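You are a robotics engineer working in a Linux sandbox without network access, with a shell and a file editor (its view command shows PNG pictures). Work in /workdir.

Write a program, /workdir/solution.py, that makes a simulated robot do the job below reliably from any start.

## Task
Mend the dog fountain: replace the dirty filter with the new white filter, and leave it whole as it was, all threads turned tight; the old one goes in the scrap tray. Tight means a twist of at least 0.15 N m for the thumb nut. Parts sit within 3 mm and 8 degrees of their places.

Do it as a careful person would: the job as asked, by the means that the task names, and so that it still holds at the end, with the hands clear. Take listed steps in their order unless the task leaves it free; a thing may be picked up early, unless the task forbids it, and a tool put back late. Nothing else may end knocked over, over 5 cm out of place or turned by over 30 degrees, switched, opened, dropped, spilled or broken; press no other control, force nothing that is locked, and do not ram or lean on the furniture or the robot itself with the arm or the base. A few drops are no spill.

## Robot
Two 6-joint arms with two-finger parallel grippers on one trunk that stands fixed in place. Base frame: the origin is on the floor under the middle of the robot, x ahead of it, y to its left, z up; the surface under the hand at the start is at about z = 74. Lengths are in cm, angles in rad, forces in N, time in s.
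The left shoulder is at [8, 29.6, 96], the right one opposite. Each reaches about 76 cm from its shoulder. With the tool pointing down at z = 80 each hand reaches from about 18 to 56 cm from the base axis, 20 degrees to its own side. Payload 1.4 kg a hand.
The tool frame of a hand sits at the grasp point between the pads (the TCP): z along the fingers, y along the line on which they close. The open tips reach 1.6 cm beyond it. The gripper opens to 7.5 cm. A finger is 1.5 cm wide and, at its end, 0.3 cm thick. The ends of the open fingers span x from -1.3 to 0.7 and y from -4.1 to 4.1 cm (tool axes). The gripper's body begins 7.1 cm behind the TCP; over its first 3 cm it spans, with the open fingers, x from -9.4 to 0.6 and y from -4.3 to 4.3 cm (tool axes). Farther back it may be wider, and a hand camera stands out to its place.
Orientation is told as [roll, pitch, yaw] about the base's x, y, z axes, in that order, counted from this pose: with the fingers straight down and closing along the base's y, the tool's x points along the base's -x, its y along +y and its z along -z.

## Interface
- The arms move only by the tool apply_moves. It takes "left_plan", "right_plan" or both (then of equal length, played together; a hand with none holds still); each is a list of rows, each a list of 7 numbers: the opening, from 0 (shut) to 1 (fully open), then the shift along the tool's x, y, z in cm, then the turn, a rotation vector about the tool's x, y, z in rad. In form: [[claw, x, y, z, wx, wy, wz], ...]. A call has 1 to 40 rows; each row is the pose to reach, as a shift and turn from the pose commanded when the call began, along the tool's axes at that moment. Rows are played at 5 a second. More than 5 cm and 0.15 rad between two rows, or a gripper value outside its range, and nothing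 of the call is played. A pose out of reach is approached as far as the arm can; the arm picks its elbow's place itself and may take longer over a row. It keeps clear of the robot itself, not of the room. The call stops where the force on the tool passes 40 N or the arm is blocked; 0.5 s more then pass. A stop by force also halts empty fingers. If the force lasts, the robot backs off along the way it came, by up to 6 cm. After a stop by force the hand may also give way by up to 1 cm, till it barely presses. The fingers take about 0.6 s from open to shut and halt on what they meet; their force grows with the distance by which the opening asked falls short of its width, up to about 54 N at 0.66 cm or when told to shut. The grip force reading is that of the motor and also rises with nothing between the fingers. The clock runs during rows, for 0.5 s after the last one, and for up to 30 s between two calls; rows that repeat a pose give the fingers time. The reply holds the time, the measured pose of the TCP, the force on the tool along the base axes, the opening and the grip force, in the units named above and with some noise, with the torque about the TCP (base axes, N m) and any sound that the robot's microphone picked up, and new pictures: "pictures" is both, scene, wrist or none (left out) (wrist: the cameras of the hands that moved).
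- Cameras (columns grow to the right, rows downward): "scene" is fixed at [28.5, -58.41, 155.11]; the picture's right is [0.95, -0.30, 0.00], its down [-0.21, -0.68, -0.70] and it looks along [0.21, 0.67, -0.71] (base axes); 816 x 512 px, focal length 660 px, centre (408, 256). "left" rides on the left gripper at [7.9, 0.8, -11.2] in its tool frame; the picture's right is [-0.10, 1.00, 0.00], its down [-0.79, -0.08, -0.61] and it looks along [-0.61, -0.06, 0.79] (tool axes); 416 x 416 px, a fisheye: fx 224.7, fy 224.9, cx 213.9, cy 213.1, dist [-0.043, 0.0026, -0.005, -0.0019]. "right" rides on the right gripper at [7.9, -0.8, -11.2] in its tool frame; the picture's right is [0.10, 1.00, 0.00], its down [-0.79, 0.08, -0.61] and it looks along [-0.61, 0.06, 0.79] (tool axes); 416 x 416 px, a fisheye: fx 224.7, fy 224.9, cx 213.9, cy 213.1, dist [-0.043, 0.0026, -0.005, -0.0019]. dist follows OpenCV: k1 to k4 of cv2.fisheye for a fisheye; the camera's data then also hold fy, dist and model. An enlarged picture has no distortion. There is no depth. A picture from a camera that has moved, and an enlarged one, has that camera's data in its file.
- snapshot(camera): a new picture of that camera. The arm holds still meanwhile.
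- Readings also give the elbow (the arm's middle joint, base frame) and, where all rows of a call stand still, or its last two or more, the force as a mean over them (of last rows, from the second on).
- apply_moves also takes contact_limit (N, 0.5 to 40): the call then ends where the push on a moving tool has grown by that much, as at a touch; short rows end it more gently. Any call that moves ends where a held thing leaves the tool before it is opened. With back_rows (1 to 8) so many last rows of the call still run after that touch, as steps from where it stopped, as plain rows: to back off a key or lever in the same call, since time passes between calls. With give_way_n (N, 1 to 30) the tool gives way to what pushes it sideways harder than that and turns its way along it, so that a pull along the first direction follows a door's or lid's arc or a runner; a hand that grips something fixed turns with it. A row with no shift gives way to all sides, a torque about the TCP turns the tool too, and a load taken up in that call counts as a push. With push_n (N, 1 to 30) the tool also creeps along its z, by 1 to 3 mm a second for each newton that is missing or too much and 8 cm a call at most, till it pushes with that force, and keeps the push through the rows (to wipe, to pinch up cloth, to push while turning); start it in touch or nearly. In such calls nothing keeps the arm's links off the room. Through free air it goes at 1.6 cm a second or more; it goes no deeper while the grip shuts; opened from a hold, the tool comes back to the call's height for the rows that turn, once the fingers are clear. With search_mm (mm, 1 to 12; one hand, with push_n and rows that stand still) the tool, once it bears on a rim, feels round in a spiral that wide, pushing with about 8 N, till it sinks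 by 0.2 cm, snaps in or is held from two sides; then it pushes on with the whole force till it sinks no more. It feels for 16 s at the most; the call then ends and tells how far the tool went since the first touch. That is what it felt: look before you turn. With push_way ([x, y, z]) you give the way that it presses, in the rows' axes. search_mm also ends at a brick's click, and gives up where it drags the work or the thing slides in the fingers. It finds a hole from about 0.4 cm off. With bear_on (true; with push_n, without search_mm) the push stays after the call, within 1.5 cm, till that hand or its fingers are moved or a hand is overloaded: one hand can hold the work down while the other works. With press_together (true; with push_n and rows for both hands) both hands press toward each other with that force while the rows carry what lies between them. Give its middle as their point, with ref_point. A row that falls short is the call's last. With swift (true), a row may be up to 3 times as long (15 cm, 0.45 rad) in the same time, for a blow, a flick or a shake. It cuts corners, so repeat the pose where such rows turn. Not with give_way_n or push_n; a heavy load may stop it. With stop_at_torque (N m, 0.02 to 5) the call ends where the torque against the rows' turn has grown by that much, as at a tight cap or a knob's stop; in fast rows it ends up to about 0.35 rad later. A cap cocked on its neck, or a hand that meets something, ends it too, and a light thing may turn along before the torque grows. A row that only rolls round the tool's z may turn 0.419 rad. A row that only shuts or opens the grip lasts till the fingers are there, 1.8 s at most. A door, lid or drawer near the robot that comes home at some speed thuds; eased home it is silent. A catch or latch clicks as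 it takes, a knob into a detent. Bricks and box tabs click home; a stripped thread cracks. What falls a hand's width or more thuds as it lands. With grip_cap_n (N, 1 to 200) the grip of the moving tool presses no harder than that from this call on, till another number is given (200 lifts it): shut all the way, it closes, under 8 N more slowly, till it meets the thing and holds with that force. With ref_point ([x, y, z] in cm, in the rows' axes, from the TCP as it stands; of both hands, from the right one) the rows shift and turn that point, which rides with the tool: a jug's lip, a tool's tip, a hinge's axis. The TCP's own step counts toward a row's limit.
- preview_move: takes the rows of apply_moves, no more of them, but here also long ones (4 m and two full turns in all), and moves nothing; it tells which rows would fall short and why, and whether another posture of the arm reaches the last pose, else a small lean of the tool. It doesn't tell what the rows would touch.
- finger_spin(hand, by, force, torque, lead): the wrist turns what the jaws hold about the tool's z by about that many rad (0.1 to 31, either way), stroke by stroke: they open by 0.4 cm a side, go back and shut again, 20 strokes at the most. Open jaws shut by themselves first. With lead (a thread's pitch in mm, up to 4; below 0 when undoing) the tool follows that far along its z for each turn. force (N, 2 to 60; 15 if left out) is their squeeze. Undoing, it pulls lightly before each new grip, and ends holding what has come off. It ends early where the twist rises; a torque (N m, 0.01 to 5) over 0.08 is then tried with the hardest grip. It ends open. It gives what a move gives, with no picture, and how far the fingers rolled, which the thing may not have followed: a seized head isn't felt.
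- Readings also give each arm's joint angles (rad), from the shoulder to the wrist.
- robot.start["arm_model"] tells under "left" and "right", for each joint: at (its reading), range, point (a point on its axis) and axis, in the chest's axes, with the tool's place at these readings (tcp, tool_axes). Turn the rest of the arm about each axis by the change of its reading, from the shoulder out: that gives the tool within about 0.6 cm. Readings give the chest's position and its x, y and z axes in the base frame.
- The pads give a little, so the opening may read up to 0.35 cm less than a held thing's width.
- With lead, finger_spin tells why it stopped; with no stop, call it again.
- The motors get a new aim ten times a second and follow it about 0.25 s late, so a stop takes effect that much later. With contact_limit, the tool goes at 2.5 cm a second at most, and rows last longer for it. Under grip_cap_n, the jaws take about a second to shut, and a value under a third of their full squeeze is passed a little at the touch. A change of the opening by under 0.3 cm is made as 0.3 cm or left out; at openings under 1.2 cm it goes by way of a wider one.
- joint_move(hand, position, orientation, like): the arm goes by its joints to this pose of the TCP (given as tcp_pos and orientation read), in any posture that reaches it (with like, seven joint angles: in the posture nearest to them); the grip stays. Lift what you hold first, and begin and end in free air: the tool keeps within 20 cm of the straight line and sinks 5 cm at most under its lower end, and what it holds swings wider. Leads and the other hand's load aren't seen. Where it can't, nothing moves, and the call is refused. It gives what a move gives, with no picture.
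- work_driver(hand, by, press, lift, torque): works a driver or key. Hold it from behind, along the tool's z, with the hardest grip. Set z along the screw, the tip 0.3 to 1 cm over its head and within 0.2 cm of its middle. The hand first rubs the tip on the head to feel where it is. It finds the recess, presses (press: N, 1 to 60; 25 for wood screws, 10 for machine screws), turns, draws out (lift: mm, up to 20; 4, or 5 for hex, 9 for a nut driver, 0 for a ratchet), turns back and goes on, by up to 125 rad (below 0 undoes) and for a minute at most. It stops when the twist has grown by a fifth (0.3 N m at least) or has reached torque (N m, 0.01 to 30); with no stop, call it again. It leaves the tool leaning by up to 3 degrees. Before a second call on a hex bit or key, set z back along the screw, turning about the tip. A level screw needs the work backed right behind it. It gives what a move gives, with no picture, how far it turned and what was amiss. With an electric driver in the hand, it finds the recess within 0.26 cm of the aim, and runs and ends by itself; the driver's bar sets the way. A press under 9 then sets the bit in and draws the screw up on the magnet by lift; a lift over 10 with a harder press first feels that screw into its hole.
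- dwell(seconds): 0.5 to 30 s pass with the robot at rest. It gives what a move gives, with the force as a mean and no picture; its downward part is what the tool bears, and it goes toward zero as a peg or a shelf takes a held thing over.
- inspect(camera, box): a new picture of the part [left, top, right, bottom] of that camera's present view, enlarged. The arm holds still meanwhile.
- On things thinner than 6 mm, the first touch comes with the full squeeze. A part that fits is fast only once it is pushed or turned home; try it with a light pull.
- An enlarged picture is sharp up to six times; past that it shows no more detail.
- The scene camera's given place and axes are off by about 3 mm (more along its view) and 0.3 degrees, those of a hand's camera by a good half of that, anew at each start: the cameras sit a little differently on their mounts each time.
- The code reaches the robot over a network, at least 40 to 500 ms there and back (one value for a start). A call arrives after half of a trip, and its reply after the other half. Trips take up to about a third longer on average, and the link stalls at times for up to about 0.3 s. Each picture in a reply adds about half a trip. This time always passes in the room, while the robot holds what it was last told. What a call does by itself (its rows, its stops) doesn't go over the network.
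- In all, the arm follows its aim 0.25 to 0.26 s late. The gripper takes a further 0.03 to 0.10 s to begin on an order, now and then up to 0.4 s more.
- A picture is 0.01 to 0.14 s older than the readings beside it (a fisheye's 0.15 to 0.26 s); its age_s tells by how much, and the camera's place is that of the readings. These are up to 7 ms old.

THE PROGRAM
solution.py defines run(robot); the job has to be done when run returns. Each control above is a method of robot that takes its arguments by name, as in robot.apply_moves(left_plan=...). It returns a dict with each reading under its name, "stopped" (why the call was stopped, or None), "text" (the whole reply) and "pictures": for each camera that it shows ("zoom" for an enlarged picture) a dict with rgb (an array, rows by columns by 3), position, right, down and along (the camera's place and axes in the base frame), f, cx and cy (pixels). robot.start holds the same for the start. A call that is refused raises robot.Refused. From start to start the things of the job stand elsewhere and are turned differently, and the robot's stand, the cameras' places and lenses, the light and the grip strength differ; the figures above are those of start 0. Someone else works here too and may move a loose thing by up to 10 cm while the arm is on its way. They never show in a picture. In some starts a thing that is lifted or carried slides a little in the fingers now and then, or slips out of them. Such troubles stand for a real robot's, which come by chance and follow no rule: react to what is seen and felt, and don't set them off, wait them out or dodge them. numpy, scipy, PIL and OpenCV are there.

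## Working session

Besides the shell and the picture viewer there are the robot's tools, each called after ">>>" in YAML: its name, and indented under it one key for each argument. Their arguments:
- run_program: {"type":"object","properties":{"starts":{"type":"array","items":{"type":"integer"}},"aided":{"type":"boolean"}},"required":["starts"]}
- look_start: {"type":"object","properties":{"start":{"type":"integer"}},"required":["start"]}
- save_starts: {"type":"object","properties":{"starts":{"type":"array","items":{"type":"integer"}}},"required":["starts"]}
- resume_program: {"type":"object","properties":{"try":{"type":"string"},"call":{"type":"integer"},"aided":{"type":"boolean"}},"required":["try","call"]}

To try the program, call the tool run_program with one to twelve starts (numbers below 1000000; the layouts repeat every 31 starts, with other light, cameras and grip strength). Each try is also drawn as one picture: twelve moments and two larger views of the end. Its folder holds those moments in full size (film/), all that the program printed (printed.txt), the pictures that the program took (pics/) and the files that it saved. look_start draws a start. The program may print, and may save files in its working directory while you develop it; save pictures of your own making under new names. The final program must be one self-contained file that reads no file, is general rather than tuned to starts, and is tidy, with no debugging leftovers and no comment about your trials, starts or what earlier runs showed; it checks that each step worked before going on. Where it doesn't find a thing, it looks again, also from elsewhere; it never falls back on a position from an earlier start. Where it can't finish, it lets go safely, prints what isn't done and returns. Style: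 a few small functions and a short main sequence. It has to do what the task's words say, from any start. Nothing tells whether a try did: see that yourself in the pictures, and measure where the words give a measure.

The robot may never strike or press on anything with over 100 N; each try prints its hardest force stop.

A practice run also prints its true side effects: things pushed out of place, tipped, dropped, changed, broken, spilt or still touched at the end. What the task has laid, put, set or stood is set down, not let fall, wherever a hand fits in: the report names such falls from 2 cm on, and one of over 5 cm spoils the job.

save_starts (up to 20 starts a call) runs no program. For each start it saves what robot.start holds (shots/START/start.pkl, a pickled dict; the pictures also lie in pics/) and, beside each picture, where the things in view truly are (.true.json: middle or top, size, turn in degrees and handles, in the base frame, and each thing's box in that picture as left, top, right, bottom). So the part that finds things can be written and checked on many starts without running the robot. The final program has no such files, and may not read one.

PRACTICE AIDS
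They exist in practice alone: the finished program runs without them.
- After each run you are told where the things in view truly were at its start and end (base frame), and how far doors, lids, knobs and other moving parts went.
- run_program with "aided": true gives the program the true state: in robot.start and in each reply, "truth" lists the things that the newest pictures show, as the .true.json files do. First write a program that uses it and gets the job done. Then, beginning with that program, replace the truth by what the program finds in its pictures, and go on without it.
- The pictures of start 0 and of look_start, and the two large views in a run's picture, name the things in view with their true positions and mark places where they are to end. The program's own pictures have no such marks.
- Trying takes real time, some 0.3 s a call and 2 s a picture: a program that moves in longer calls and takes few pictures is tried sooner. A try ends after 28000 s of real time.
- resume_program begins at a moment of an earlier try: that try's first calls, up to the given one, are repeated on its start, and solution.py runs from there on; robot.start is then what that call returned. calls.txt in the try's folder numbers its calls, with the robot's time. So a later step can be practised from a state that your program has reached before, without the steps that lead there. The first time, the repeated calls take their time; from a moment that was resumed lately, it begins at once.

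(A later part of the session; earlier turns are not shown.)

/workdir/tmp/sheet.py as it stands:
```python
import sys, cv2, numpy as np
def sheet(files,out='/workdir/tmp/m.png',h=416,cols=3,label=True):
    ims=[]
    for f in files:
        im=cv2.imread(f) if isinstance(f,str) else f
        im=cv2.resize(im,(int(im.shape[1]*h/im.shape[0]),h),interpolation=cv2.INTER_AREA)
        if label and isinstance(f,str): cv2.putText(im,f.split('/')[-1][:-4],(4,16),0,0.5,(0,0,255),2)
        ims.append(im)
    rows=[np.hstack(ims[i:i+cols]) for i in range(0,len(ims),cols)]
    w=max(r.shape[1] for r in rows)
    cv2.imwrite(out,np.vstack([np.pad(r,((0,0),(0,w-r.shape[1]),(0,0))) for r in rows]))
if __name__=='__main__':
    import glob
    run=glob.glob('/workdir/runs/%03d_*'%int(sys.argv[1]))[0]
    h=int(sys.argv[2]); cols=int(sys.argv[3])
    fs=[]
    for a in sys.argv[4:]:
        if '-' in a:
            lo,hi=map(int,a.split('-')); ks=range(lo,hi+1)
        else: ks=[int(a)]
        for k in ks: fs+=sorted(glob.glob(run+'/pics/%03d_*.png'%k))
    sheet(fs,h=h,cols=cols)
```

View /workdir/start0/pics/000_scene.png

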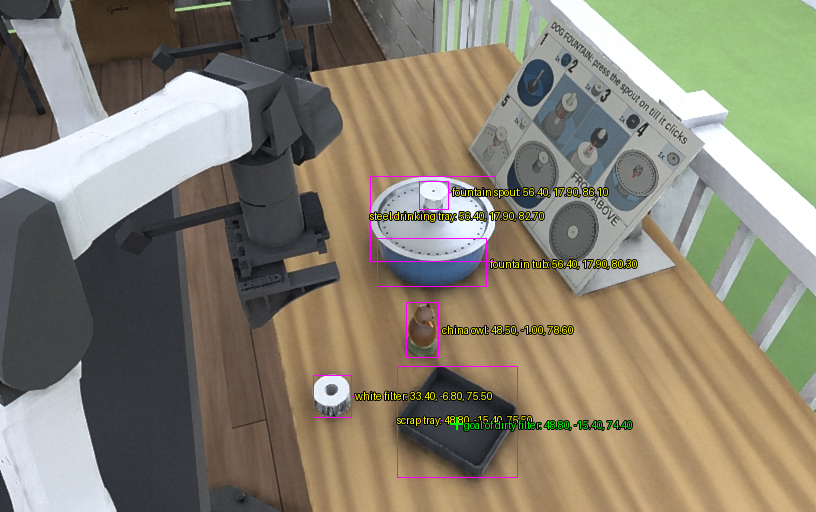

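```bash
cd /workdir && cat src/t2.py; ls runs | tail -5; ls runs/013*; head -c 6000 runs/013*/log.txt
```

```text
def run(robot):
    rd=dict(robot.start); L=Arm(robot,'left',rd); D=[]
    cmd=[L.read('tcp_pos'),L.read_axes]
    def go(p,R,n=1,hold=1):
        sh=(p-cmd[0])@cmd[1]; w=Rotation.from_matrix(cmd[1].T@R).as_rotvec()
        n=max(n,int(np.ceil(np.linalg.norm(sh)/2)),int(np.ceil(np.linalg.norm(w)/0.1)))
        L.call('apply_moves',left_plan=[[1,*map(float,sh*min(1,i/n)),*map(float,w*min(1,i/n))] for i in range(1,n+1+hold)])
        cmd[:]=[p,R]; D.append((p,R,L.read('tcp_pos'),L.read_axes,L.read('joint angles'),L.read('ft_force'),L.read('torque')))
    rng=np.random.default_rng(0)
    for r in (38,50):
        c=np.array([6+r,30,95.]); R=L.facing(c); go(c,R)
        for i in range(25):
            go(c+rng.uniform(-1.5,1.5,3),turn(rng.uniform(-0.06,0.06,3))@R,2)
        for k in list(range(8))+list(range(8,-8,-1)): go(c+[0.12*k,0,0],R)
    pickle.dump((robot.start['arm_model'],D),open('d.pkl','wb'))
011_start12
012_start0
013_start0
013_start13
013_start7
runs/013_start0:
calls.txt
d.pkl
film
film.png
log.txt
pics
printed.txt
solution.py

runs/013_start13:
calls.txt
d.pkl
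film
film.png
log.txt
pics
printed.txt
solution.py

runs/013_start7:
calls.txt
d.pkl
film
film.png
log.txt
pics
printed.txt
solution.py
==> runs/013_start0/log.txt <==
  #1 t2 l go [44.21 30.13 94.38] [  0.3 -24.6   0.4] F [-0.9 -1.2  2.6] Tz 0.06 w 7.5  
  #2 t4 l go [44.64 29.45 92.83] [ -2.7 -22.4   3.9] F [-4.6  0.5 -1.5] Tz -0.03 w 7.5  
  #3 t5 l go [45.01 30.56 94.34] [  2.4 -23.   -3.9] F [-1.1  0.3 -1.6] Tz -0.01 w 7.5  
  #4 t6 l go [45.63 28.82 95.02] [ -1.6 -23.    0.6] F [-5.8  0.5 -2.6] Tz 0.0 w 7.5  
  #5 t7 l go [43.56 29.85 92.6 ] [ -2.6 -22.9   2.7] F [ 5.4 -0.8  0.3] Tz 0.03 w 7.5  
  #6 t8 l go [44.96 29.67 95.81] [  3.2 -24.5  -0.3] F [-4.5  1.7 -1.8] Tz 0.0 w 7.5  
  #7 t10 l go [44.77 29.8  93.16] [  2.  -24.4  -1.2] F [ 0.8 -0.3  1.2] Tz 0.05 w 7.5  
  #8 t11 l go [44.57 31.31 95.34] [ -0.8 -24.8  -0.1] F [-0.4 -0.5 -2.9] Tz 0.04 w 7.5  
  #9 t12 l go [44.51 29.52 93.8 ] [  2.4 -26.1  -0.8] F [4.8 0.  1.8] Tz -0.05 w 7.5  
  #10 t13 l go [43.35 31.16 95.09] [ -1.7 -23.   -1.4] F [-3.5 -0.2 -1.4] Tz 0.04 w 7.5  
  #11 t14 l go [43.78 28.86 94.08] [  1.7 -25.9  -4.5] F [2.9 0.1 1.3] Tz -0.03 w 7.5  
  #12 t16 l go [44.04 29.07 93.21] [  0.5 -26.    0.4] F [ 0.5 -0.5  2. ] Tz -0.05 w 7.5  
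  #13 t17 l go [43.7  31.48 93.86] [ -2.6 -24.7   4.7] F [-0.3 -0.2 -0.7] Tz 0.02 w 7.5  
  #14 t18 l go [44.45 31.33 94.27] [ -1.2 -24.8   3.7] F [-5.   0.1 -1.8] Tz -0.01 w 7.5  
  #15 t19 l go [45.95 29.86 95.03] [ -0.3 -25.4   1.9] F [-4.9  0.3 -2. ] Tz -0.06 w 7.5  
  #16 t21 l go [44.05 30.72 94.64] [  2.8 -26.7   0.9] F [ 4.7 -0.1  1.4] Tz 0.02 w 7.5  
  #17 t22 l go [45.77 31.54 92.81] [  2.8 -22.4   2. ] F [-5.3 -0.4 -1.4] Tz 0.01 w 7.5  
  #18 t23 l go [43.6  31.57 95.33] [  2.7 -25.4  -2.4] F [4.4 0.1 0.4] Tz 0.05 w 7.5  
  #19 t24 l go [45.04 31.33 93.55] [  0.6 -25.1   2.4] F [-3.  -0.1  0.3] Tz -0.08 w 7.5  
  #20 t26 l go [43.37 30.75 94.46] [ -3.4 -24.   -1.2] F [ 2.4  0.6 -0.4] Tz 0.01 w 7.5  
  #21 t27 l go [45.35 29.91 95.53] [ -3.6 -23.   -2. ] F [-2.6  0.4  0.2] Tz -0.05 w 7.5  
  #22 t28 l go [43.78 29.73 95.5 ] [  0.3 -26.1  -2.6] F [ 4.7 -0.1  1.2] Tz -0.08 w 7.5  
  #23 t29 l go [45.28 29.27 93.04] [ -1.2 -23.9   0.5] F [-4.8  0.5 -0.6] Tz -0.04 w 7.5  
  #24 t31 l go [45.56 30.04 93.69] [ -1.  -23.4   1.5] F [-4.9  0.2 -2.2] Tz 0.0 w 7.5  
  #25 t32 l go [45.95 29.52 94.49] [ -0.1 -23.3  -1.8] F [-5.   0.  -1.8] Tz 0.03 w 7.5  
  #26 t33 l go [43.9  31.18 92.68] [  2.4 -24.6   0.7] F [ 5.  -0.2  0.6] Tz -0.06 w 7.5  
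  #27 t34 l go [44.64 30.22 94.26] [  0.4 -25.7   0.1] F [-3.2  0.1 -2.4] Tz 0.02 w 7.5  
  #28 t35 l go [44.77 30.17 94.32] [  0.4 -25.7   0.1] F [-4.9  1.  -2.3] Tz 0.05 w 7.5  
  #29 t36 l go [44.83 30.16 94.3 ] [  0.4 -25.7   0.1] F [-4.6  0.9 -2. ] Tz 0.03 w 7.5  
  #30 t37 l go [44.93 30.18 94.29] [  0.3 -25.6   0.1] F [-4.9 -0.4 -1.6] Tz -0.02 w 7.5  
  #31 t38 l go [44.94 30.18 94.29] [  0.3 -25.6   0.1] F [-4.9 -0.1 -1.7] Tz -0.01 w 7.5  
  #32 t39 l go [45.15 30.21 94.32] [  0.3 -25.7   0.1] F [-4.7 -0.2 -2.1] Tz 0.03 w 7.5  
  #33 t40 l go [45.2  30.18 94.3 ] [  0.3 -25.7   0.1] F [-4.6 -0.5 -1.1] Tz -0.04 w 7.5  
  #34 t41 l go [45.46 30.19 94.36] [  0.3 -25.6   0.1] F [-5.5  0.2 -1.8] Tz -0.03 w 7.5  
  #35 t42 l go [45.55 30.19 94.37] [  0.3 -25.5   0.1] F [-4.6  0.2 -2.4] Tz 0.0 w 7.5  
  #36 t43 l go [45.53 30.17 94.37] [  0.3 -25.5   0.1] F [1.4 1.1 0.8] Tz -0.02 w 7.5  
  #37 t44 l go [45.44 30.2  94.29] [  0.3 -25.4   0.1] F [4.4 0.  1.5] Tz -0.01 w 7.5  
  #38 t45 l go [45.3  30.13 94.23] [  0.3 -25.3   0. ] F [5.9 0.7 0. ] Tz 0.04 w 7.5  
  #39 t46 l go [45.1  30.17 94.19] [  0.3 -25.2   0.1] F [ 5.2 -0.1  1.1] Tz -0.04 w 7.5  
  #40 t47 l go [45.   30.16 94.2 ] [  0.3 -25.2   0.1] F [ 4.5 -0.2  1.2] Tz 0.02 w 7.5  
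  #41 t48 l go [44.86 30.18 94.14] [  0.3 -25.    0.1] F [5.6 1.  1. ] Tz -0.04 w 7.5  
  #42 t49 l go [44.69 30.16 94.14] [  0.3 -25.    0.1] F [ 4.6 -0.3  1.2] Tz -0.01 w 7.5  
  #43 t50 l go [44.55 30.13 94.15] [  0.3 -25.    0.1] F [5.  0.5 0.7] Tz 0.01 w 7.5  
  #44 t51 l go [44.51 30.1  94.17] [  0.3 -25.    0. ] F [4.6 0.7 1.2] Tz 0.0 w 7.5  
  #45 t52 l go [44.39 30.11 94.21] [  0.3 -25.1   0. ] F [ 4.6  0.6 -0.4] Tz -0.02 w 7.5  
  #46 t53 l go [44.23 30.12 94.14] [  0.3 -24.9  -0. ] F [ 3.7 -0.3  1.9] Tz 0.04 w 7.5  
  #47 t54 l go [44.03 30.11 94.17] [  0.3 -24.9  -0. ] F [4.4 0.4 0.5] Tz 0.01 w 7.5  
  #48 t55 l go [43.91 30.11 94.17] [  0.3 -24.9  -0. ] F [ 5.  -0.2  1.2] Tz 0.0 w 7.5  
  #49 t56 l go [43.83 30.17 94.17] [  0.3 -24.9   0.1] F [5.1 0.2 1.6] Tz 0.01 w 7.5  
  #50 t57 l go [43.69 30.19 94.18] [  0.3 -24.8   0.1] F [4.8 0.1 0.3] Tz 0.01 w 7.5  
  #51 t60 l go [56.65 30.21 94.4 ] [  0.3 -25.8   0.1] F [-8.2  0.  -2.3] Tz 0.03 w 7.5  
  #52 t61 l go [54.69 29.62 92.66] [  1.1 -25.5   0.6] F [7.9 0.8 0.7] Tz -0.05 w 7.5  
  #53 t62 l go [58.   28.94 95.5 ] [ -2.7 -26.8   1.2] F [-8.  -0.8 -3.2] Tz 0.04 w 7.5  
  #54 t63 l go [56.1  31.3  94.79] [ -2.  -25.6   3.4] F [7.3 0.3 2.6] Tz 0.02 w 7.5  
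  #55 t64 l go [57.23 29.87 93.81] [  3.1 -25.6  -3.2] F [-8.5  0.9 -1.9] Tz 0.05 w 7.5  
  #56 t66 l go [57.85 30.91 94.96] [  3.3 -23.1  -0.2] F [-5.7 -0.3 -1.4] Tz -0.03 w 7.5  
  #57 t67 l go [57.27 29.48 92.83] [  1.7 -22.7  -2.2] F [9.6 0.6 2.1] Tz 0.06 w 7.5  
  #58 t68 l go [55.9  31.38 94.12] [  1.  -26.1   0.2] F [8.7 0.1 2.6] Tz -0.02 w 7.5  
  #59 t69 l go [56.68 28.79 95.38] [  0.1 -28.3   1.2] F [ 2.3  0.7 -1.5] Tz -0.07 w 7.5  
  #60 t71 l go [58.02 30.36 93.79] [ -2.2 -24.6  -0.3] F [-9.1 -0.4 -2.3] Tz 0.08 w 7.5  
  #61 t72 l go [56.83 30.22 95.35] [ -3.4 -25.    2.5] F [7.2 0.3 1.4] Tz -0.04 w 7.5  
  #62 t73 l go [55.1  29.56 92.63] [  1.  -26.8  -1. ] F [6.9 0.5 1.1] Tz 0.02 w 7.5  
  #63 t74 l go [57.98 29.97 96.05] [  1.9 -23.9  -2.9] F [-1.7 -1.3  1.6] Tz 0.01 w 7.5  
  #64 t76 l go [54.74 28.94 94.92] [  1.3 -23.6  -2.8] F [ 1.3  0.5 -1. ] Tz -0.03 w 7.5  
  #65 t77 l go [57.11 29.46 95.02] [ -0.1 -25.5   1.6] F [-8.6  0.1 -3.1] Tz -0.06 w 7.5  
  #66 t78 l go [55.   30.21 93.  ] [  2.1 -24.    1.8] F [ 7.7 -0.2  1.1] Tz -0.03 w 7.5  
  #67 t79 l go [55.66 31.6  95.2 ] [  0.1 -23.6   1.2] F [-7.8 -0.7 -2.3] Tz 0.07 w 7.5  
  #68 t80 l go 
==> runs/013_start13/log.txt <==
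  #1 t3 l go [44.25 29.84 94.26] [  0.3 -24.5   0.3] F [ 1.7 -1.1  1.3] Tz 0.07 w 7.5  
  #2 t4 l go [44.76 29.36 92.94] [ -2.8 -22.7   3.8] F [-5.2 -0.5 -1.3] Tz -0.06 w 7.5  
  #3 t5 l go [44.96 30.49 94.28] [  2.2 -23.   -4. ] F [ 3.  -0.3  0.2] Tz 0.03 w 7.5  
  #4 t7 l go [45.74 28.88 95.03] [ -1.5 -22.9   0.5] F [-3.2  0.5 -0.6] Tz -0.02 w 7.5  
  #5 t8 l go [43.59 29.83 92.68] [ -2.2 -22.9   2.4] F [ 5.4 -0.2  1.1] Tz 0.04 w 7.5  
  #6 t10 l go [45.06 29.64 95.87] [  2.8 -24.4  -0. ] F [-4.9  0.3 -2.8] Tz -0.01 w 7.5  
  #7 t11 l go [44.95 29.82 93.29] [  1.9 -24.4  -1.5] F [-1.  -0.9  1.4] Tz 0.07 w 7.5  
  #8 t12 l go [44.55 31.31 95.24] [ -0.9 -24.6  -0.2] F [ 0.   0.2 -2.8] Tz 0.05 w 7.5  
  #9 t14 l go [44.41 29.44 93.78] [  2.4 -26.2  -0.9] F [4.5 0.7 1. ] Tz -0.07 w 7.5  
  #10 t15 l go [43.11 31.04 94.96] [ -1.6 -22.8  -1.4] F [-1.9 -0.4 -2.5] Tz 0.06 w 7.5  
  #11 t16 l go [43.67 28.92 93.87] [  1.9 -25.9  -4.6] F [3.3 0.5 0.2] Tz -0.06 w 7.5  
  #12 t18 l go [44.06 29.   92.99] [  0.3 -26.    0.2] F [-0.3 -0.1  2.2] Tz -0.08 w 7.5  
  #13 t19 l go [43.9  31.61 93.84] [ -2.4 -24.7   4.8] F [-5.  -0.4 -2.3] Tz 0.1 w 7.5  
  #14 t20 l go [44.54 31.24 94.31] [ -1.3 -24.5   3.8] F [-5.3  0.6 -1.8] Tz -0.04 w 7.5  
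  #15 t22 l go [45.91 29.83 95.08] [ -0.5 -25.3   1.7] F [-5.5  0.6 -1.4] Tz -0.03 w 7.5  
  #16 t23 l go [43.9  30.62 94.66] [  2.6 -26.9   0.8] F [5.1 0.4 0.2] Tz 0.01 w 7.5  
  #17 t24 l go [45.83 31.41 92.99] [  2.7 -22.4   2. ] F [-4.5 -0.3 -1.4] Tz -0.01 w 7.5  
  #18 t26 l go [43.37 31.44 95.29] [  2.5 -24.9  -2.1] F [ 5.2 -0.6  0.8] Tz 0.05 w 7.5  
  #19 t27 l go [44.99 31.33 93.58] [  0.8 -24.7   2.2] F [-4.  -0.2 -1.2] Tz -0.01 w 7.5  
  #20 t28 l go [43.42 30.8  94.59] [ -3.  -24.   -1.1] F [3.4 0.  1.4] Tz 0.03 w 7.5  
  #21 t30 l go [45.33 30.06 95.58] [ -3.2 -23.6  -2.1] F [-5.5  0.1 -3. ] Tz 0.0 w 7.5  
  #22 t31 l go [43.73 29.78 95.36] [  0.2 -25.8  -2.6] F [4.8 0.4 1.9] Tz -0.05 w 7.5  
  #23 t33 l go [45.2  29.34 93.09] [ -1.2 -24.1   0.5] F [-2.5  0.1  1.2] Tz -0.04 w 7.5  
  #24 t34 l go [45.48 30.   93.58] [ -1.1 -23.2   1.3] F [-5.4 -1.  -0.2] Tz 0.01 w 7.5  
  #25 t36 l go [45.92 29.41 94.38] [  0.  -23.1  -2. ] F [-2.8  1.  -0.8] Tz -0.03 w 7.5  
  #26 t37 l go [43.93 31.11 92.76] [  2.3 -24.6   0.7] F [ 4.3 -0.3  2. ] Tz -0.04 w 7.5  
  #27 t38 l go [44.59 30.28 94.31] [  0.5 -25.5   0.2] F [-2.8  0.  -1.7] Tz 0.04 w 7.5  
  #28 t39 l go [44.69 30.2  94.47] [  0.4 -25.6   0.1] F [-3.6  0.1 -2.5] Tz 0.01 w 7.5  
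  #29 t40 l go [44.86 30.27 94.46] [  0.4 -25.5   0.2] F [-4.6  0.2 -0.8] Tz 0.01 w 7.5  
  #30 t42 l go [44.88 30.22 94.36] [  0.4 -25.4   0.2] F [-5.  -0.3 -1. ] Tz 0.05 w 7.5  
  #31 t43 l go [44.88 30.18 94.34] [  0.4 -25.3   0.1] F [-5.2 -0.6 -0.8] Tz 0.01 w 7.5  
  #32 t44 l go [45.1  30.13 94.37] [  0.4 -25.5   0.1] F [-5.2  0.7 -2.1] Tz 0.03 w 7.5  
  #33 t45 l go [45.2  30.12 94.38] [  0.4 -25.5   0. ] F [-4.7  0.9 -0.8] Tz 0.04 w 7.5  
  #34 t46 l go [45.44 30.12 94.38] [  0.4 -25.5   0.1] F [-5.6  0.1 -1.7] Tz 0.02 w 7.5  
  #35 t47 l go [45.51 30.16 94.37] [  0.4 -25.5   0.1] F [-5.2  0.1 -2.4] Tz 0.07 w 7.5  
  #36 t48 l go [45.51 30.24 94.37] [  0.4 -25.6   0.2] F [3.  0.4 0.9] Tz 0.02 w 7.5  
  #37 t50 l go [45.31 30.23 94.18] [  0.4 -25.2   0.2] F [ 2.2  0.3 -0.2] Tz 0.06 w 7.5  
  #38 t51 l go [45.15 30.21 94.09] [  0.4 -25.    0.1] F [3.9 0.1 0.6] Tz 0.04 w 7.5  
  #39 t52 l go [44.97 30.21 94.11] [  0.4 -24.9   0.1] F [5.  0.5 0.7] Tz 0.02 w 7.5  
  #40 t53 l go [45.   30.13 94.21] [  0.4 -25.1   0.1] F [5.  0.9 0.5] Tz 0.0 w 7.5  
  #41 t54 l go [44.78 30.21 94.19] [  0.4 -25.    0.1] F [ 5.7 -0.7  1.5] Tz 0.0 w 7.5  
  #42 t56 l go [44.73 30.21 94.2 ] [  0.4 -25.    0.1] F [5.5 0.2 0.9] Tz 0.05 w 7.5  
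  #43 t57 l go [44.64 30.2  94.23] [  0.4 -25.    0.1] F [5.1 0.7 0.5] Tz 0.07 w 7.5  
  #44 t58 l go [44.5  30.27 94.14] [  0.4 -24.8   0.3] F [ 5.  -0.5  1.5] Tz 0.02 w 7.5  
  #45 t59 l go [44.38 30.18 94.16] [  0.4 -24.8   0.1] F [5.3 0.  0.9] Tz -0.01 w 7.5  
  #46 t60 l go [44.24 30.18 94.16] [  0.4 -24.8   0.1] F [5.  0.  0.3] Tz 0.06 w 7.5  
  #47 t61 l go [43.98 30.18 94.09] [  0.3 -24.6   0.1] F [3.7 0.2 1.4] Tz 0.0 w 7.5  
  #48 t62 l go [43.9  30.2  94.16] [  0.3 -24.7   0.2] F [3.9 0.4 0.8] Tz -0.03 w 7.5  
  #49 t64 l go [43.7  30.19 94.18] [  0.3 -24.6   0.1] F [ 5.5 -0.5  0.6] Tz 0.04 w 7.5  
  #50 t65 l go [43.49 30.25 94.13] [  0.3 -24.5   0.2] F [5.1 0.  0.3] Tz 0.07 w 7.5  
  #51 t67 l go [56.67 30.27 94.23] [  0.3 -25.7   0.2] F [-8.6 -0.5 -2.1] Tz 0.0 w 7.5  
  #52 t69 l go [54.77 29.64 92.61] [  0.9 -25.6   0.2] F [6.9 1.2 1.1] Tz -0.08 w 7.5  
  #53 t70 l go [58.2  29.05 95.5 ] [ -2.7 -26.5   0.8] F [-8.6 -0.2 -2.8] Tz 0.03 w 7.5  
  #54 t71 l go [56.2  31.38 94.86] [ -1.8 -25.4   3.1] F [ 8.1 -0.3  1.6] Tz -0.04 w 7.5  
  #55 t73 l go [57.33 29.88 93.85] [  3.  -26.   -3.1] F [-7.6  1.2 -2.7] Tz -0.03 w 7.5  
  #56 t74 l go [57.75 30.73 94.95] [  3.4 -22.8  -0.5] F [-10.    0.1  -3.8] Tz -0.05 w 7.5  
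  #57 t75 l go [57.15 29.36 92.83] [  1.4 -22.6  -2.2] F [ 9.  -0.5  1.6] Tz 0.05 w 7.5  
  #58 t77 l go [55.8  31.25 94.1 ] [  1.2 -26.2   0. ] F [7.5 0.1 1.7] Tz 0.03 w 7.5  
  #59 t78 l go [56.77 28.56 95.51] [  0.1 -28.7   0.9] F [-3.2  0.1 -2.3] Tz -0.01 w 7.5  
  #60 t79 l go [58.03 30.17 93.78] [ -2.1 -24.5  -0.6] F [-9.3 -0.1 -2.3] Tz 0.07 w 7.5  
  #61 t81 l go [56.71 30.1  95.24] [ -3.1 -24.5   2.1] F [ 9.  -0.8  2.6] Tz -0.06 w 7.5  
  #62 t82 l go [55.29 29.41 92.53] [  0.7 -26.7  -0.7] F [ 7.1 -0.2  0.4] Tz 0.05 w 7.5  
  #63 t84 l go [58.02 29.7  95.77] [  1.7 -23.3  -2.9] F [-9.5 -0.9 -2.4] Tz 0.04 w 7.5  
  #64 t85 l go [54.99 28.73 94.94] [  1.4 -23.6  -3.3] F [7.5 0.3 1.6] Tz -0.04 w 7.5  
  #65 t86 l go [57.29 29.38 95.02] [ -0.1 -25.5   1.4] F [-6.3  0.1 -2.3] Tz -0.06 w 7.5  
  #66 t88 l go [55.05 30.08 93.13] [  2.1 -24.1   1.6] F [8.8 0.4 1.1] Tz -0.07 w 7.5  
  #67 t89 l go [55.69 31.56 95.29] [  0.4 -23.6   1.4] F [-7.5 -0.6 -2.3] Tz 0.07 w 7.5  
  #68 t90 l go [56.66 
==> runs/013_start7/log.txt <==
  #1 t3 l go [44.23 30.09 94.22] [  0.1 -24.5   0.7] F [-0.2 -0.3  1.7] Tz 0.05 w 7.5  
  #2 t4 l go [44.73 29.46 92.89] [ -2.8 -22.7   3.4] F [-2.9  0.1 -0.6] Tz 0.0 w 7.5  
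  #3 t5 l go [44.89 30.57 94.16] [  2.3 -23.1  -3.8] F [ 0.6  0.  -2.7] Tz 0.02 w 7.5  
  #4 t6 l go [45.68 28.76 95.06] [ -1.7 -23.2   0.7] F [-2.1  0.3 -0.7] Tz -0.05 w 7.5  
  #5 t8 l go [43.59 29.83 92.61] [ -2.9 -22.9   2.8] F [ 4.2 -0.2  0.6] Tz 0.05 w 7.5  
  #6 t9 l go [44.94 29.58 95.77] [  3.1 -24.4  -0.3] F [-4.7  0.3 -1.6] Tz 0.01 w 7.5  
  #7 t10 l go [44.77 29.77 93.32] [  1.9 -24.3  -1.4] F [-0.3 -0.7  2.4] Tz 0.05 w 7.5  
  #8 t11 l go [44.55 31.23 95.3 ] [ -1.  -24.7  -0.1] F [ 0.7 -0.1 -2.1] Tz 0.05 w 7.5  
  #9 t12 l go [44.5  29.5  93.83] [  2.6 -26.3  -1.2] F [5.2 0.2 1.2] Tz -0.08 w 7.5  
  #10 t14 l go [43.32 31.13 95.13] [ -1.7 -23.1  -1.4] F [-3.8  0.  -1.1] Tz 0.05 w 7.5  
  #11 t15 l go [43.76 28.82 93.93] [  1.7 -26.1  -4.6] F [4.9 0.3 1.3] Tz -0.06 w 7.5  
  #12 t16 l go [44.05 29.02 93.13] [  0.6 -26.3   0.3] F [-0.9  0.1  2.1] Tz -0.08 w 7.5  
  #13 t17 l go [43.75 31.51 93.88] [ -2.8 -24.6   4.8] F [-5.3 -0.5 -2.3] Tz 0.04 w 7.5  
  #14 t18 l go [44.42 31.3  94.29] [ -1.1 -24.6   3.7] F [-4.9 -0.4 -2.3] Tz -0.03 w 7.5  
  #15 t19 l go [45.95 29.86 95.12] [ -0.5 -25.2   1.7] F [-4.6  0.2 -2.9] Tz -0.08 w 7.5  
  #16 t20 l go [44.   30.63 94.73] [  2.6 -27.    0.9] F [ 4.5 -0.6  0.9] Tz 0.03 w 7.5  
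  #17 t22 l go [45.85 31.37 92.85] [  2.7 -22.6   1.9] F [-5.3 -1.1 -0.5] Tz -0.02 w 7.5  
  #18 t23 l go [43.54 31.53 95.39] [  2.6 -25.5  -2.3] F [ 4.9 -0.2  0.2] Tz 0.05 w 7.5  
  #19 t24 l go [45.02 31.41 93.5 ] [  0.8 -25.    2.1] F [-4.3 -1.  -0.9] Tz -0.04 w 7.5  
  #20 t25 l go [43.31 30.68 94.53] [ -3.2 -24.   -1.1] F [5.6 0.  0.9] Tz 0.03 w 7.5  
  #21 t26 l go [45.44 29.96 95.52] [ -3.4 -23.4  -2.1] F [-4.9 -0.1 -1.9] Tz -0.06 w 7.5  
  #22 t28 l go [43.75 29.68 95.49] [  0.2 -26.   -2.5] F [4.6 1.  1.6] Tz -0.07 w 7.5  
  #23 t29 l go [45.29 29.28 93.13] [ -1.  -24.1   0.4] F [-4.9  0.3 -2. ] Tz -0.05 w 7.5  
  #24 t30 l go [45.47 30.07 93.64] [ -0.9 -23.2   1.4] F [-4.6 -0.6 -1.4] Tz -0.01 w 7.5  
  #25 t31 l go [45.91 29.48 94.42] [  0.  -23.3  -1.7] F [-4.1  0.2 -1.3] Tz 0.06 w 7.5  
  #26 t32 l go [43.93 31.15 92.65] [  2.2 -24.7   0.4] F [ 4.6 -0.6  0.9] Tz -0.06 w 7.5  
  #27 t33 l go [44.67 30.2  94.32] [  0.5 -25.7  -0. ] F [-3.1  0.1 -1. ] Tz 0.01 w 7.5  
  #28 t34 l go [44.66 30.17 94.28] [  0.3 -25.5   0.1] F [-4.8 -0.8 -2.1] Tz 0.05 w 7.5  
  #29 t35 l go [44.84 30.12 94.34] [  0.3 -25.6  -0. ] F [-2.7 -0.1 -0.8] Tz 0.01 w 7.5  
  #30 t36 l go [44.89 30.14 94.3 ] [  0.3 -25.6  -0. ] F [-4.3  0.  -1.5] Tz 0.02 w 7.5  
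  #31 t37 l go [44.99 30.16 94.33] [  0.2 -25.6   0.1] F [-4.8 -0.2 -1.5] Tz 0.03 w 7.5  
  #32 t38 l go [45.17 30.13 94.29] [  0.2 -25.6   0. ] F [-4.   0.1 -1.3] Tz -0.01 w 7.5  
  #33 t39 l go [45.25 30.17 94.31] [  0.2 -25.6   0. ] F [-4.8 -0.6 -1.9] Tz 0.06 w 7.5  
  #34 t40 l go [45.43 30.1  94.3 ] [  0.2 -25.6   0. ] F [-4.8 -0.2 -1.3] Tz 0.01 w 7.5  
  #35 t41 l go [45.46 30.12 94.28] [  0.2 -25.6   0. ] F [-4.6  0.2 -1.9] Tz -0.03 w 7.5  
  #36 t42 l go [45.46 30.1  94.28] [  0.2 -25.6   0. ] F [-0.8 -0.5  0. ] Tz 0.0 w 7.5  
  #37 t43 l go [45.36 30.14 94.21] [  0.2 -25.4   0.1] F [3.5 0.  1.1] Tz 0.02 w 7.5  
  #38 t44 l go [45.19 30.14 94.11] [  0.2 -25.2   0.1] F [ 3.6 -0.2  0.7] Tz 0.07 w 7.5  
  #39 t45 l go [45.1  30.09 94.18] [  0.2 -25.3  -0. ] F [ 5.3 -0.1  0.8] Tz 0.01 w 7.5  
  #40 t46 l go [44.94 30.12 94.15] [  0.2 -25.2  -0. ] F [5.  0.5 1.1] Tz -0.05 w 7.5  
  #41 t47 l go [44.82 30.09 94.17] [  0.2 -25.2  -0. ] F [5.  0.5 1.7] Tz 0.0 w 7.5  
  #42 t48 l go [44.6  30.14 94.06] [  0.2 -25.    0. ] F [5.4 0.8 0.9] Tz 0.02 w 7.5  
  #43 t49 l go [44.51 30.11 94.18] [  0.2 -25.1   0. ] F [ 4.8  0.8 -0.2] Tz 0.0 w 7.5  
  #44 t50 l go [44.47 30.07 94.19] [  0.2 -25.1   0. ] F [4.8 1.  0.6] Tz -0.02 w 7.5  
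  #45 t51 l go [44.18 30.13 94.09] [  0.2 -24.9   0. ] F [5.3 0.6 1. ] Tz -0.02 w 7.5  
  #46 t52 l go [44.12 30.12 94.1 ] [  0.2 -24.9   0. ] F [4.9 0.1 0.3] Tz 0.01 w 7.5  
  #47 t53 l go [43.9  30.1  94.08] [  0.2 -24.8   0. ] F [4.9 0.2 0.7] Tz 0.02 w 7.5  
  #48 t54 l go [43.77 30.11 94.05] [  0.2 -24.7  -0. ] F [ 5.5 -0.9  1.7] Tz 0.0 w 7.5  
  #49 t55 l go [43.68 30.12 94.13] [  0.2 -24.8   0. ] F [ 4.5 -0.6  1.1] Tz 0.01 w 7.5  
  #50 t56 l go [43.57 30.11 94.09] [  0.2 -24.8   0. ] F [ 4.8 -0.3  1.2] Tz -0.02 w 7.5  
  #51 t58 l go [56.57 30.12 94.41] [  0.2 -25.9   0. ] F [-7.9 -0.3 -2.9] Tz 0.02 w 7.5  
  #52 t59 l go [54.7  29.59 92.73] [  1.  -25.8   0.3] F [6.8 0.7 0.9] Tz -0.07 w 7.5  
  #53 t60 l go [58.07 28.92 95.61] [ -2.8 -26.8   0.9] F [-8.8  0.  -3.7] Tz 0.03 w 7.5  
  #54 t61 l go [56.19 31.29 94.77] [ -2.  -25.7   3.2] F [9.  0.1 1.7] Tz -0.03 w 7.5  
  #55 t62 l go [57.44 29.83 93.91] [  2.8 -26.   -2.9] F [-6.5  0.2 -1.6] Tz 0.01 w 7.5  
  #56 t64 l go [57.74 30.87 94.89] [  3.2 -23.   -0.4] F [-9.  -0.5 -3.1] Tz -0.06 w 7.5  
  #57 t65 l go [57.23 29.39 92.78] [  1.3 -22.5  -1.9] F [ 9.1 -0.3  1.2] Tz 0.05 w 7.5  
  #58 t66 l go [55.9  31.34 94.14] [  0.8 -26.4   0.3] F [6.6 0.3 0.2] Tz 0.03 w 7.5  
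  #59 t67 l go [56.73 28.72 95.62] [  0.3 -28.6   1. ] F [ 1.1  0.2 -1.2] Tz -0.05 w 7.5  
  #60 t68 l go [58.01 30.32 93.83] [ -2.  -24.5  -0.4] F [-9.2 -1.4 -2.8] Tz 0.05 w 7.5  
  #61 t70 l go [56.55 30.18 95.28] [ -3.1 -24.5   2.4] F [4.5 0.2 1.3] Tz -0.08 w 7.5  
  #62 t71 l go [55.18 29.56 92.68] [  0.7 -26.8  -0.7] F [ 7.9 -0.6  1.2] Tz 0.01 w 7.5  
  #63 t72 l go [57.92 29.86 95.66] [  1.6 -23.1  -2.7] F [-9.6  0.1 -3.7] Tz 0.01 w 7.5  
  #64 t73 l go [54.86 28.9  95.  ] [  1.4 -24.2  -3.4] F [7.2 0.1 1.6] Tz -0.05 w 7.5  
  #65 t74 l go [57.08 29.49 95.02] [ -0.2 -25.5   1.5] F [-8.7  0.7 -2.5] Tz -0.06 w 7.5  
  #66 t75 l go [55.06 30.25 93.03] [  1.9 -24.1   1.8] F [ 6.1 -1.   2. ] Tz -0.06 w 7.5  
  #67 t76 l go [55.71 31.41 95.27] [  0.2 -23.7   1.4] F [-9.3 -0.9 -3.5] Tz 0.03 w 7.5  
  #68 t78 l go
```

```bash
cd /workdir && cat runs/012_start0/log.txt | cut -c1-200 | tail -90; cat tmp/vs.py; cat tmp/kin.py
```

```text
tray Pose(foot=array([56.1 , 18.02, 79.97]), axis=array([ 0.07, -0.  ,  1.  ])) [56.98 17.99 74.  ] [ 0.78 -3.83  0.  ] 1.047392807310061 tub [56.4, 17.9] z74.0 y-123 t0
  #6 t7 l go/move [57.17 17.99 90.54] [  0.5 -25.5 -13.9] F [-9.5  0.9 -1.5] Tz 0.03 w 7.5  
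tray Pose(foot=array([56.98, 18.05, 81.12]), axis=array([-0., -0.,  1.])) [56.98 18.03 74.  ] [ 0.66 -3.86  0.  ] 0.931375588685043 tub [56.4, 17.9] z74.0 y-123 t0
  #8 t8 l go/move [57.05 18.03 90.55] [  0.2 -25.2 -13.8] F [-4.8  1.2 -0.6] Tz 0.03 w 7.5  
  #10 t10 l go/set_claw [57.   18.05 90.48] [  0.3 -24.8 -13.8] F [-5.5  1.4 -1.8] Tz 0.03 w 6.19  
  #11 t11 l go/move [56.6  18.14 87.46] [  0.  -24.4 -13.7] F [ 1.5 -0.2  0.5] Tz -0.03 w 6.19  
  #12 t12 l go/move [56.9  18.01 87.53] [ -0.1 -24.9 -13.7] F [-7.9  1.5 -0.5] Tz -0.02 w 6.19  
  #14 t14 l go/set_claw [56.92 18.06 87.53] [ -0.1 -24.9 -13.7] F [-5.3  1.6 -0.5] Tz 0.06 w 4.38  
tub [56.4, 17.9] z74.0 y-123 t0 | spout [56.4, 17.9] z84.5 y-123 t0
  #16 t18 r go/move [44.43  6.15 91.92] [  0.5 -54.3  42.2] F [-2.2 -2.5  1. ] Tz -0.07 w 7.5  
  #18 t20 r go/move [49.   10.58 89.16] [ -0.2 -55.4  43.7] F [-4.2 -4.3  0.5] Tz -0.06 w 7.5  
mount True [-0.25  0.03  0.12]
Pose(foot=array([57.04, 18.14, 80.66]), axis=array([ 0.01, -0.  ,  1.  ]))
tray Pose(foot=array([57.04, 18.14, 80.66]), axis=array([ 0.01, -0.  ,  1.  ])) [57.16 18.11 74.  ] [-0.73 -0.43  0.  ] 0.25635634787713
  #21 t22 r go/set_claw [49.13 10.67 89.52] [ -1.5 -56.1  44.7] F [0.4 1.2 1.5] Tz -0.07 w 0.0  
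  #22 t24 r go/move [52.83 14.2  84.74] [ -0.6 -55.6  44.3] F [-5.9 -5.2  1.2] Tz 0.0 w 0.0  
  #23 t25 r go/move [52.77 14.15 84.61] [ -0.3 -55.6  43.9] F [-0.4  0.4  1.5] Tz 0.01 w 0.0  
  #25 t26 r go [52.6  14.   83.39] [ -0.2 -54.5  43.7] F [ 4.4  3.7 -2.6] Tz 0.02 w 0.0 stopped in row 2 (right hand): the force on the tool changed by as much as was asked; the commanded pose now lie
  #26 t27 r go [52.6  13.95 83.32] [ -0.  -54.1  43.5] F [-3.4 -2.4  0. ] Tz 0.02 w 0.0  
  #27 t28 l go [56.93 18.03 87.6 ] [  0.1 -24.9 -13.8] F [-8.5  2.3 -7. ] Tz -0.03 w 4.38  
  #28 t29 l go [56.75 18.24 87.9 ] [  0.3 -24.2 -13.5] F [ -6.6   1.7 -12.1] Tz 0.03 w 4.38  
  #29 t30 l go [56.8  18.26 88.36] [  0.6 -24.3 -13.5] F [ -1.    1.1 -12.2] Tz 0.05 w 4.38  
  #30 t32 l go [56.99 18.49 89.33] [  0.9 -25.3 -13.3] F [ 4.   1.2 -9.2] Tz 0.05 w 4.38  ['heard: pop']
  #31 t33 l go [57.3  17.37 90.4 ] [ -1.3 -26.4 -13.7] F [-2.8  0.5 -2.9] Tz -0.03 w 4.38  
tub [56.3, 18.7] z74.0 y-122 t0 | tray [56.3, 18.7] z81.0 y-122 t0 | spout [56.8, 17.4] z87.2 y-123 t1
  #33 t34 r go [50.65 12.16 88.3 ] [  0.5 -54.8  43.3] F [ 5.1  5.  -0.4] Tz 0.03 w 0.0  
  #34 t40 r go/move [ 29.99 -14.91  98.37] [ -0.2 -24.8  31.2] F [1.7 1.7 1.2] Tz -0.05 w 0.0  
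  #35 t41 l go/move [56.97 17.77 91.63] [ -0.9 -25.5 -13.5] F [-0.6 -0.2 -0.9] Tz -0.05 w 4.38  
tub [56.3, 18.7] z74.0 y-122 t0 | tray [56.3, 18.7] z81.0 y-122 t0 | spout [56.4, 17.6] z88.5 y-123 t1
  #38 t44 l go/put/move [46.91 33.73 91.47] [  0.3 -23.9   5.7] F [ 0.3 -0.6 -1.2] Tz 0.04 w 4.38  
  #39 t47 l go/put/move [47.61 33.87 78.36] [  0.3 -25.6   5.5] F [-0.6  0.4  1.7] Tz 0.02 w 4.38  
  #40 t48 l go/put/move [47.33 33.78 77.98] [  0.1 -25.2   5. ] F [0.  0.1 1.9] Tz 0.02 w 4.38  
  #41 t49 l go/put [47.34 33.72 76.93] [  0.1 -24.9   4.9] F [-1.2 -0.9  2.4] Tz 0.01 w 4.38 stopped in row 3 (left hand): the force on the tool changed by as much as was asked; the commanded pose now
  #42 t51 l go/put/set_claw [47.35 33.73 76.94] [  0.2 -24.9   4.9] F [ 0.2  0.7 -0.2] Tz -0.02 w 5.98  
  #43 t52 l go/put [47.37 33.73 80.75] [  0.2 -25.2   4.9] F [ 1.1  0.2 -2.1] Tz 0.0 w 5.98  
  #46 t54 l go/put/move [47.5  33.76 91.48] [  0.1 -24.8   5. ] F [-0.6  0.9 -1.8] Tz 0.02 w 5.98  
spout [46.9, 33.8] z74.0 y-104 t0 [47.37 33.71 74.  ]
  #47 t58 l go/move [56.93 17.9  90.43] [ -0.5 -25.6 -13. ] F [-7.8  2.3 -2.1] Tz 0.05 w 5.98  
Pose(foot=array([56.9 , 18.6 , 81.03]), axis=array([ 0., -0.,  1.])) tray [56.3, 18.7] z81.0 y-122 t0
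  #50 t59 l go/set_claw [56.92 17.93 90.42] [ -0.5 -25.6 -13.1] F [-0.7  0.3  0.3] Tz 0.05 w 4.58  
  #51 t61 l go/move [56.35 18.62 83.78] [ -0.1 -23.7 -13.4] F [-1.6  0.1  4.3] Tz 0.06 w 4.58  
  #52 t62 l go/move [56.7  18.63 83.77] [  0.1 -24.1 -13.5] F [-8.4  1.3  4.3] Tz 0.06 w 4.58  
  #53 t63 l go/move [56.69 18.67 83.75] [ -0.2 -24.7 -13.4] F [ 1.5 -1.9 10. ] Tz 0.11 w 4.56  
  #54 t64 l go/move [57.14 18.57 83.73] [  0.1 -25.7 -13.5] F [ 0.7 -0.8  8.6] Tz 0.08 w 4.58  
  #55 t65 l go/move [57.25 18.55 83.74] [  0.2 -25.7 -13.7] F [-7.   0.2  3.7] Tz 0.04 w 4.58  
  #57 t67 l go/set_claw [57.38 18.67 83.75] [  0.4 -25.8 -13.7] F [-10.3   1.3   2.2] Tz 0.1 w 3.1  
Pose(foot=array([57.03, 18.7 , 80.96]), axis=array([ 0., -0.,  1.])) tray [56.5, 18.6] z81.0 y-122 t0 | tub [56.4, 18.7] z74.0 y-122 t0
  #59 t68 l go [57.22 18.61 84.39] [  0.3 -25.7 -13.8] F [ 2.3  0.3 -5.2] Tz 0.03 w 3.04  
  #60 t69 l go [57.2  18.57 86.06] [  0.2 -25.4 -13.8] F [ 1.5 -0.3 -5.1] Tz 0.0 w 3.04  
  #61 t70 l go [57.18 18.54 87.62] [  0.2 -25.6 -13.7] F [ 1.8  0.7 -4.8] Tz -0.07 w 3.04  
  #62 t71 l go/move [56.33 18.34 90.8 ] [ -0.3 -23.2 -13.3] F [-4.4  0.8 -4.8] Tz -0.02 w 3.04  
  #63 t72 l go/move [56.46 17.97 90.84] [ -0.2 -23.7 -13.6] F [-3.6  1.4 -3.3] Tz -0.05 w 3.04  
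  #64 t73 l go/move [57.06 17.97 90.9 ] [ -0.2 -25.1 -13.5] F [ 0.9 -0.4 -1.6] Tz -0.04 w 3.04  
Pose(foot=array([56.61, 17.99, 88.12]), axis=array([0.01, 0.01, 1.  ])) tray [56.0, 18.0] z87.7 y-125 t1 | tub [56.3, 18.7] z74.0 y-122 t0
  #66 t77 l go/put/move [60.27 40.77 90.01] [ -0.1 -24.8  11.5] F [ 1.9  0.7 -4.6] Tz 0.03 w 3.04  ["left hand out of reach, approached as far as the arm can: row 14 (row 14: the arm can't take that p
  #67 t78 l go/put/move [60.66 40.97 91.34] [ -0.2 -26.7  11.6] F [ 0.2 -0.3 -1.3] Tz 0.0 w 3.04  ["left hand out of reach, approached as far as the arm can: row 1 (row 1: the arm can't take that pose
  #68 t78 l go/put/move [59.97 40.95 90.51] [ -0.4 -24.6  11.8] F [ 5.1  0.9 -2.7] Tz 0.0 w 3.04  ["left hand out of reach, approached as far as the arm can: row 1 (row 1: the arm can't take that pose
  #69 t79 l go/put/move [60.6  41.16 91.03] [ -0.3 -26.4  11.9] F [-4.7  0.3 -1.2] Tz 0.03 w 3.04  ["left hand out of reach, approached as far as the arm can: row 1 (row 1: the arm can't take that pos
  #70 t80 l go/put/move [60.15 41.14 90.32] [ -0.3 -24.9  11.9] F [ 4.9  0.5 -3.3] Tz 0.03 w 3.04  ["left hand out of reach, approached as far as the arm can: row 1 (row 1: the arm can't take that pos
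  #71 t83 l go/put/move [61.13 41.91 80.26] [  0.2 -26.4  11.7] F [-10.2  -2.3  27.5] Tz -0.05 w 3.04  
  #72 t84 l go/put/move [58.99 41.66 76.91] [  0.5 -20.9  12.4] F [-7.8 -2.4 20.6] Tz 0.06 w 3.04  
  #73 t85 l go/put/move [61.31 42.16 76.77] [  0.4 -26.8  12.4] F [-2.1  0.   2.8] Tz 0.05 w 3.04  
  #74 t86 l go/put/move [61.47 41.78 77.16] [ -1.  -26.7  12.6] F [ 2.  -0.1 -2.4] Tz -0.01 w 3.04  
  #75 t87 l go/put/move [60.66 41.59 77.49] [ -0.6 -24.9  12.3] F [ 6.4  0.6 -4.4] Tz 0.0 w 3.04  
  #76 t88 l go/put [60.68 41.69 77.25] [ -0.6 -25.1  12.5] F [-1.8  0.5 -2.5] Tz 0.01 w 3.04 stopped in row 1 (left hand): the force on the tool changed by as much as was asked; the commanded pose now
  #77 t90 l go/put/set_claw [60.69 41.58 77.31] [ -0.5 -25.   12.3] F [-4.9 -1.7 -0.3] Tz -0.01 w 4.63  
  #78 t91 l go/put [60.62 41.67 81.  ] [ -0.6 -24.8  12.5] F [ 3.   0.9 -2.4] Tz -0.01 w 4.63  
  #81 t93 l go/put/move [60.61 41.71 88.94] [ -0.5 -25.1  12.5] F [ 3.9  0.3 -2.4] Tz 0.03 w 4.63  ["left hand out of reach, approached as far as the arm can: row 5 (row 5: the arm can't take that pos
  #82 t94 l go/put/move [60.23 41.69 89.53] [ -0.5 -24.7  12.6] F [ 2.7  0.2 -1.1] Tz 0.05 w 4.63  ["left hand out of reach, approached as far as the arm can: row 1 (row 1: the arm can't take that pos
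  #83 t95 l go/put/move [60.54 41.78 90.27] [ -0.5 -26.   12.6] F [-4.3 -0.3  2.3] Tz 0.03 w 4.63  ["left hand out of reach, approached as far as the arm can: row 1 (row 1: the arm can't take that pos
tray [59.5, 41.6] z74.0 y-103 t0 [60.64 41.84 74.  ]
  #84 t98 l go/move [56.7  17.96 90.81] [ -0.1 -24.4 -13.9] F [-6.7  1.  -1.3] Tz -0.02 w 4.63  
tub Pose(foot=array([57.05, 18.64, 73.7 ]), axis=array([ 0.01, -0.  ,  1.  ])) 0.782608695652174 tub [56.3, 18.7] z74.0 y-122 t0
  #87 t100 l go/set_claw [56.66 17.99 90.77] [ -0.2 -24.4 -13.7] F [3.3 0.1 1.2] Tz -0.02 w 4.63  
  #88 t102 l go/move [56.77 18.62 84.89] [ -0.1 -24.3 -13.3] F [0.3 0.3 2. ] Tz 0.04 w 4.63  
  #89 t103 l go/move [56.95 18.6  84.46] [  0.1 -24.9 -13.5] F [ 3.5 -0.3  2.1] Tz 0.03 w 4.63  
  #90 t104 l go/move [57.19 18.68 84.65] [  0.2 -25.4 -13.5] F [-5.2  0.5 -0.3] Tz 0.05 w 4.63  
  #91 t105 l go/move [56.7  18.84 81.84] [  0.2 -24.  -13.6] F [-0.1 -0.8  6.8] Tz 0.06 w 4.63  
  #92 t106 l go/move [56.67 18.72 81.71] [  0.1 -24.4 -13.7] F [-0.2 -0.1 13.5] Tz -0.06 w 4.63  
  #93 t107 l go/move [56.7  18.81 81.69] [  0.1 -24.  -13.6] F [-3.6  1.1 16.2] Tz -0.06 w 4.63  
  #94 t108 l go/move [56.72 18.78 81.58] [  0.5 -24.2 -13.6] F [-5.2 -0.4 18.7] Tz 0.11 w 4.67  
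  #95 t109 l go/move [56.77 18.79 81.55] [  0.2 -24.3 -13.1] F [-14.7   2.1  21.2] Tz 0.2 w 4.67  
tub Pose(foot=array([57.14, 18.75, 73.54]), axis=array([-0.,  0.,  1.])) 0.6793478260869565 tub [56.4, 18.7] z74.0 y-122 t0 | nut [56.4, 18.7] z80.6 y-122 t0
  #98 t112 l go/arc [55.81 19.04 81.8 ] [ -2.9 -22.8 -49.2] F [-15.6   4.3  22.2] Tz 0.31 w 4.56  
  #99 t112 l go/move [55.96 19.   81.76] [ -2.4 -23.1 -52.3] F [-18.2   5.2  22.8] Tz 0.31 w 4.54  
  #100 t114 l go/move [56.15 18.91 81.75] [ -2.2 -23.2 -52.5] F [-15.4   5.6  25.3] Tz 0.25 w 4.54  
  #101 t114 l go/move [56.21 18.89 81.72] [ -1.7 -23.7 -52.7] F [-16.2   6.2  26.5] Tz 0.36 w 4.53  
  #102 t116 l go/move [59.2  17.58 81.79] [  3.  -29.9 -57.5] F [-7.2  3.6 14.3] Tz -0.13 w 4.68  
  #103 t117 l go/move [60.7  17.37 81.97] [  6.7 -32.1 -59.2] F [ 1.4 -0.4  5.6] Tz -0.09 w 4.65  
  #104 t118 l go/set_claw [60.35 17.19 81.9 ] [  5.7 -32.3 -58.4] F [ 6.5 -1.9  5.5] Tz -0.14 w 3.27  
import sys,pickle,glob,cv2,numpy as np
sys.path.insert(0,'/workdir/tmp')
from sheet import sheet
def views(run): return pickle.load(open(glob.glob('/workdir/runs/%s*/views.pkl'%run)[0],'rb'))
if __name__=='__main__':
    V={v['n']:v for v in views(sys.argv[1])}; ims=[]
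    for a in sys.argv[4:]:
        if a.isdigit():
            im=V[int(a)]['rgb'][:,:,::-1].copy(); cv2.putText(im,a,(4,16),0,0.5,(0,0,255),2); ims.append(im)
        else: ims+=sorted(glob.glob('/workdir/runs/%s*/%s'%(sys.argv[1],a)))
    sheet(ims,h=int(sys.argv[2]),cols=int(sys.argv[3]))
import pickle, numpy as np
from scipy.spatial.transform import Rotation as Rot
from scipy.optimize import least_squares
d=pickle.load(open('/workdir/shots/0/start.pkl','rb'))
R0=np.diag([-1.,1,-1])
def fk(hand,q,m=None):
    m=m or d['arm_model'][hand]
    p=np.array(m['tcp']); R=np.array(m['tool_axes']).T
    for j in (6,5,4,3,1,0):
        a=np.array(m['axis'][j]); a=a/np.linalg.norm(a); r=Rot.from_rotvec(a*(q[j]-m['at'][j])).as_matrix(); c=np.array(m['point'][j])
        p=c+r@(p-c); R=r@R
    return p+[0,0,96],R
J=[0,1,3,4,5,6]
def ik(hand,p,R,q0=None):
    m=d['arm_model'][hand]; rg=np.array(m['range'])[J]
    q=np.array(m['at'] if q0 is None else q0,float)
    def f(x):
        q[J]=x; pp,RR=fk(hand,q); return np.r_[pp-p,30*Rot.from_matrix(RR@R.T).as_rotvec()]
    s=least_squares(f,np.clip(q[J],rg[:,0]+1e-3,rg[:,1]-1e-3),bounds=(rg[:,0],rg[:,1]))
    q[J]=s.x
    return q,np.linalg.norm(s.fun)
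if __name__=='__main__':
    np.set_printoptions(precision=2,suppress=True)
    for z in (76,80,83,86,90,95,100):
        out=[]
        for tilt in (0,10,20,30,45):
          for yaw in ((0,45,90,115) if tilt==0 else (0,)):
            R=Rot.from_euler('xyz',[0,-tilt,yaw],degrees=True).as_matrix()@R0
            rs=[r for r in np.arange(44,72,0.5) if ik('left',np.array([6+r,30,z]),R)[1]<0.05]
            out.append((tilt,yaw,max(rs) if rs else None))
        print(z,[(a,b,float(c) if c else c) for a,b,c in out])
```

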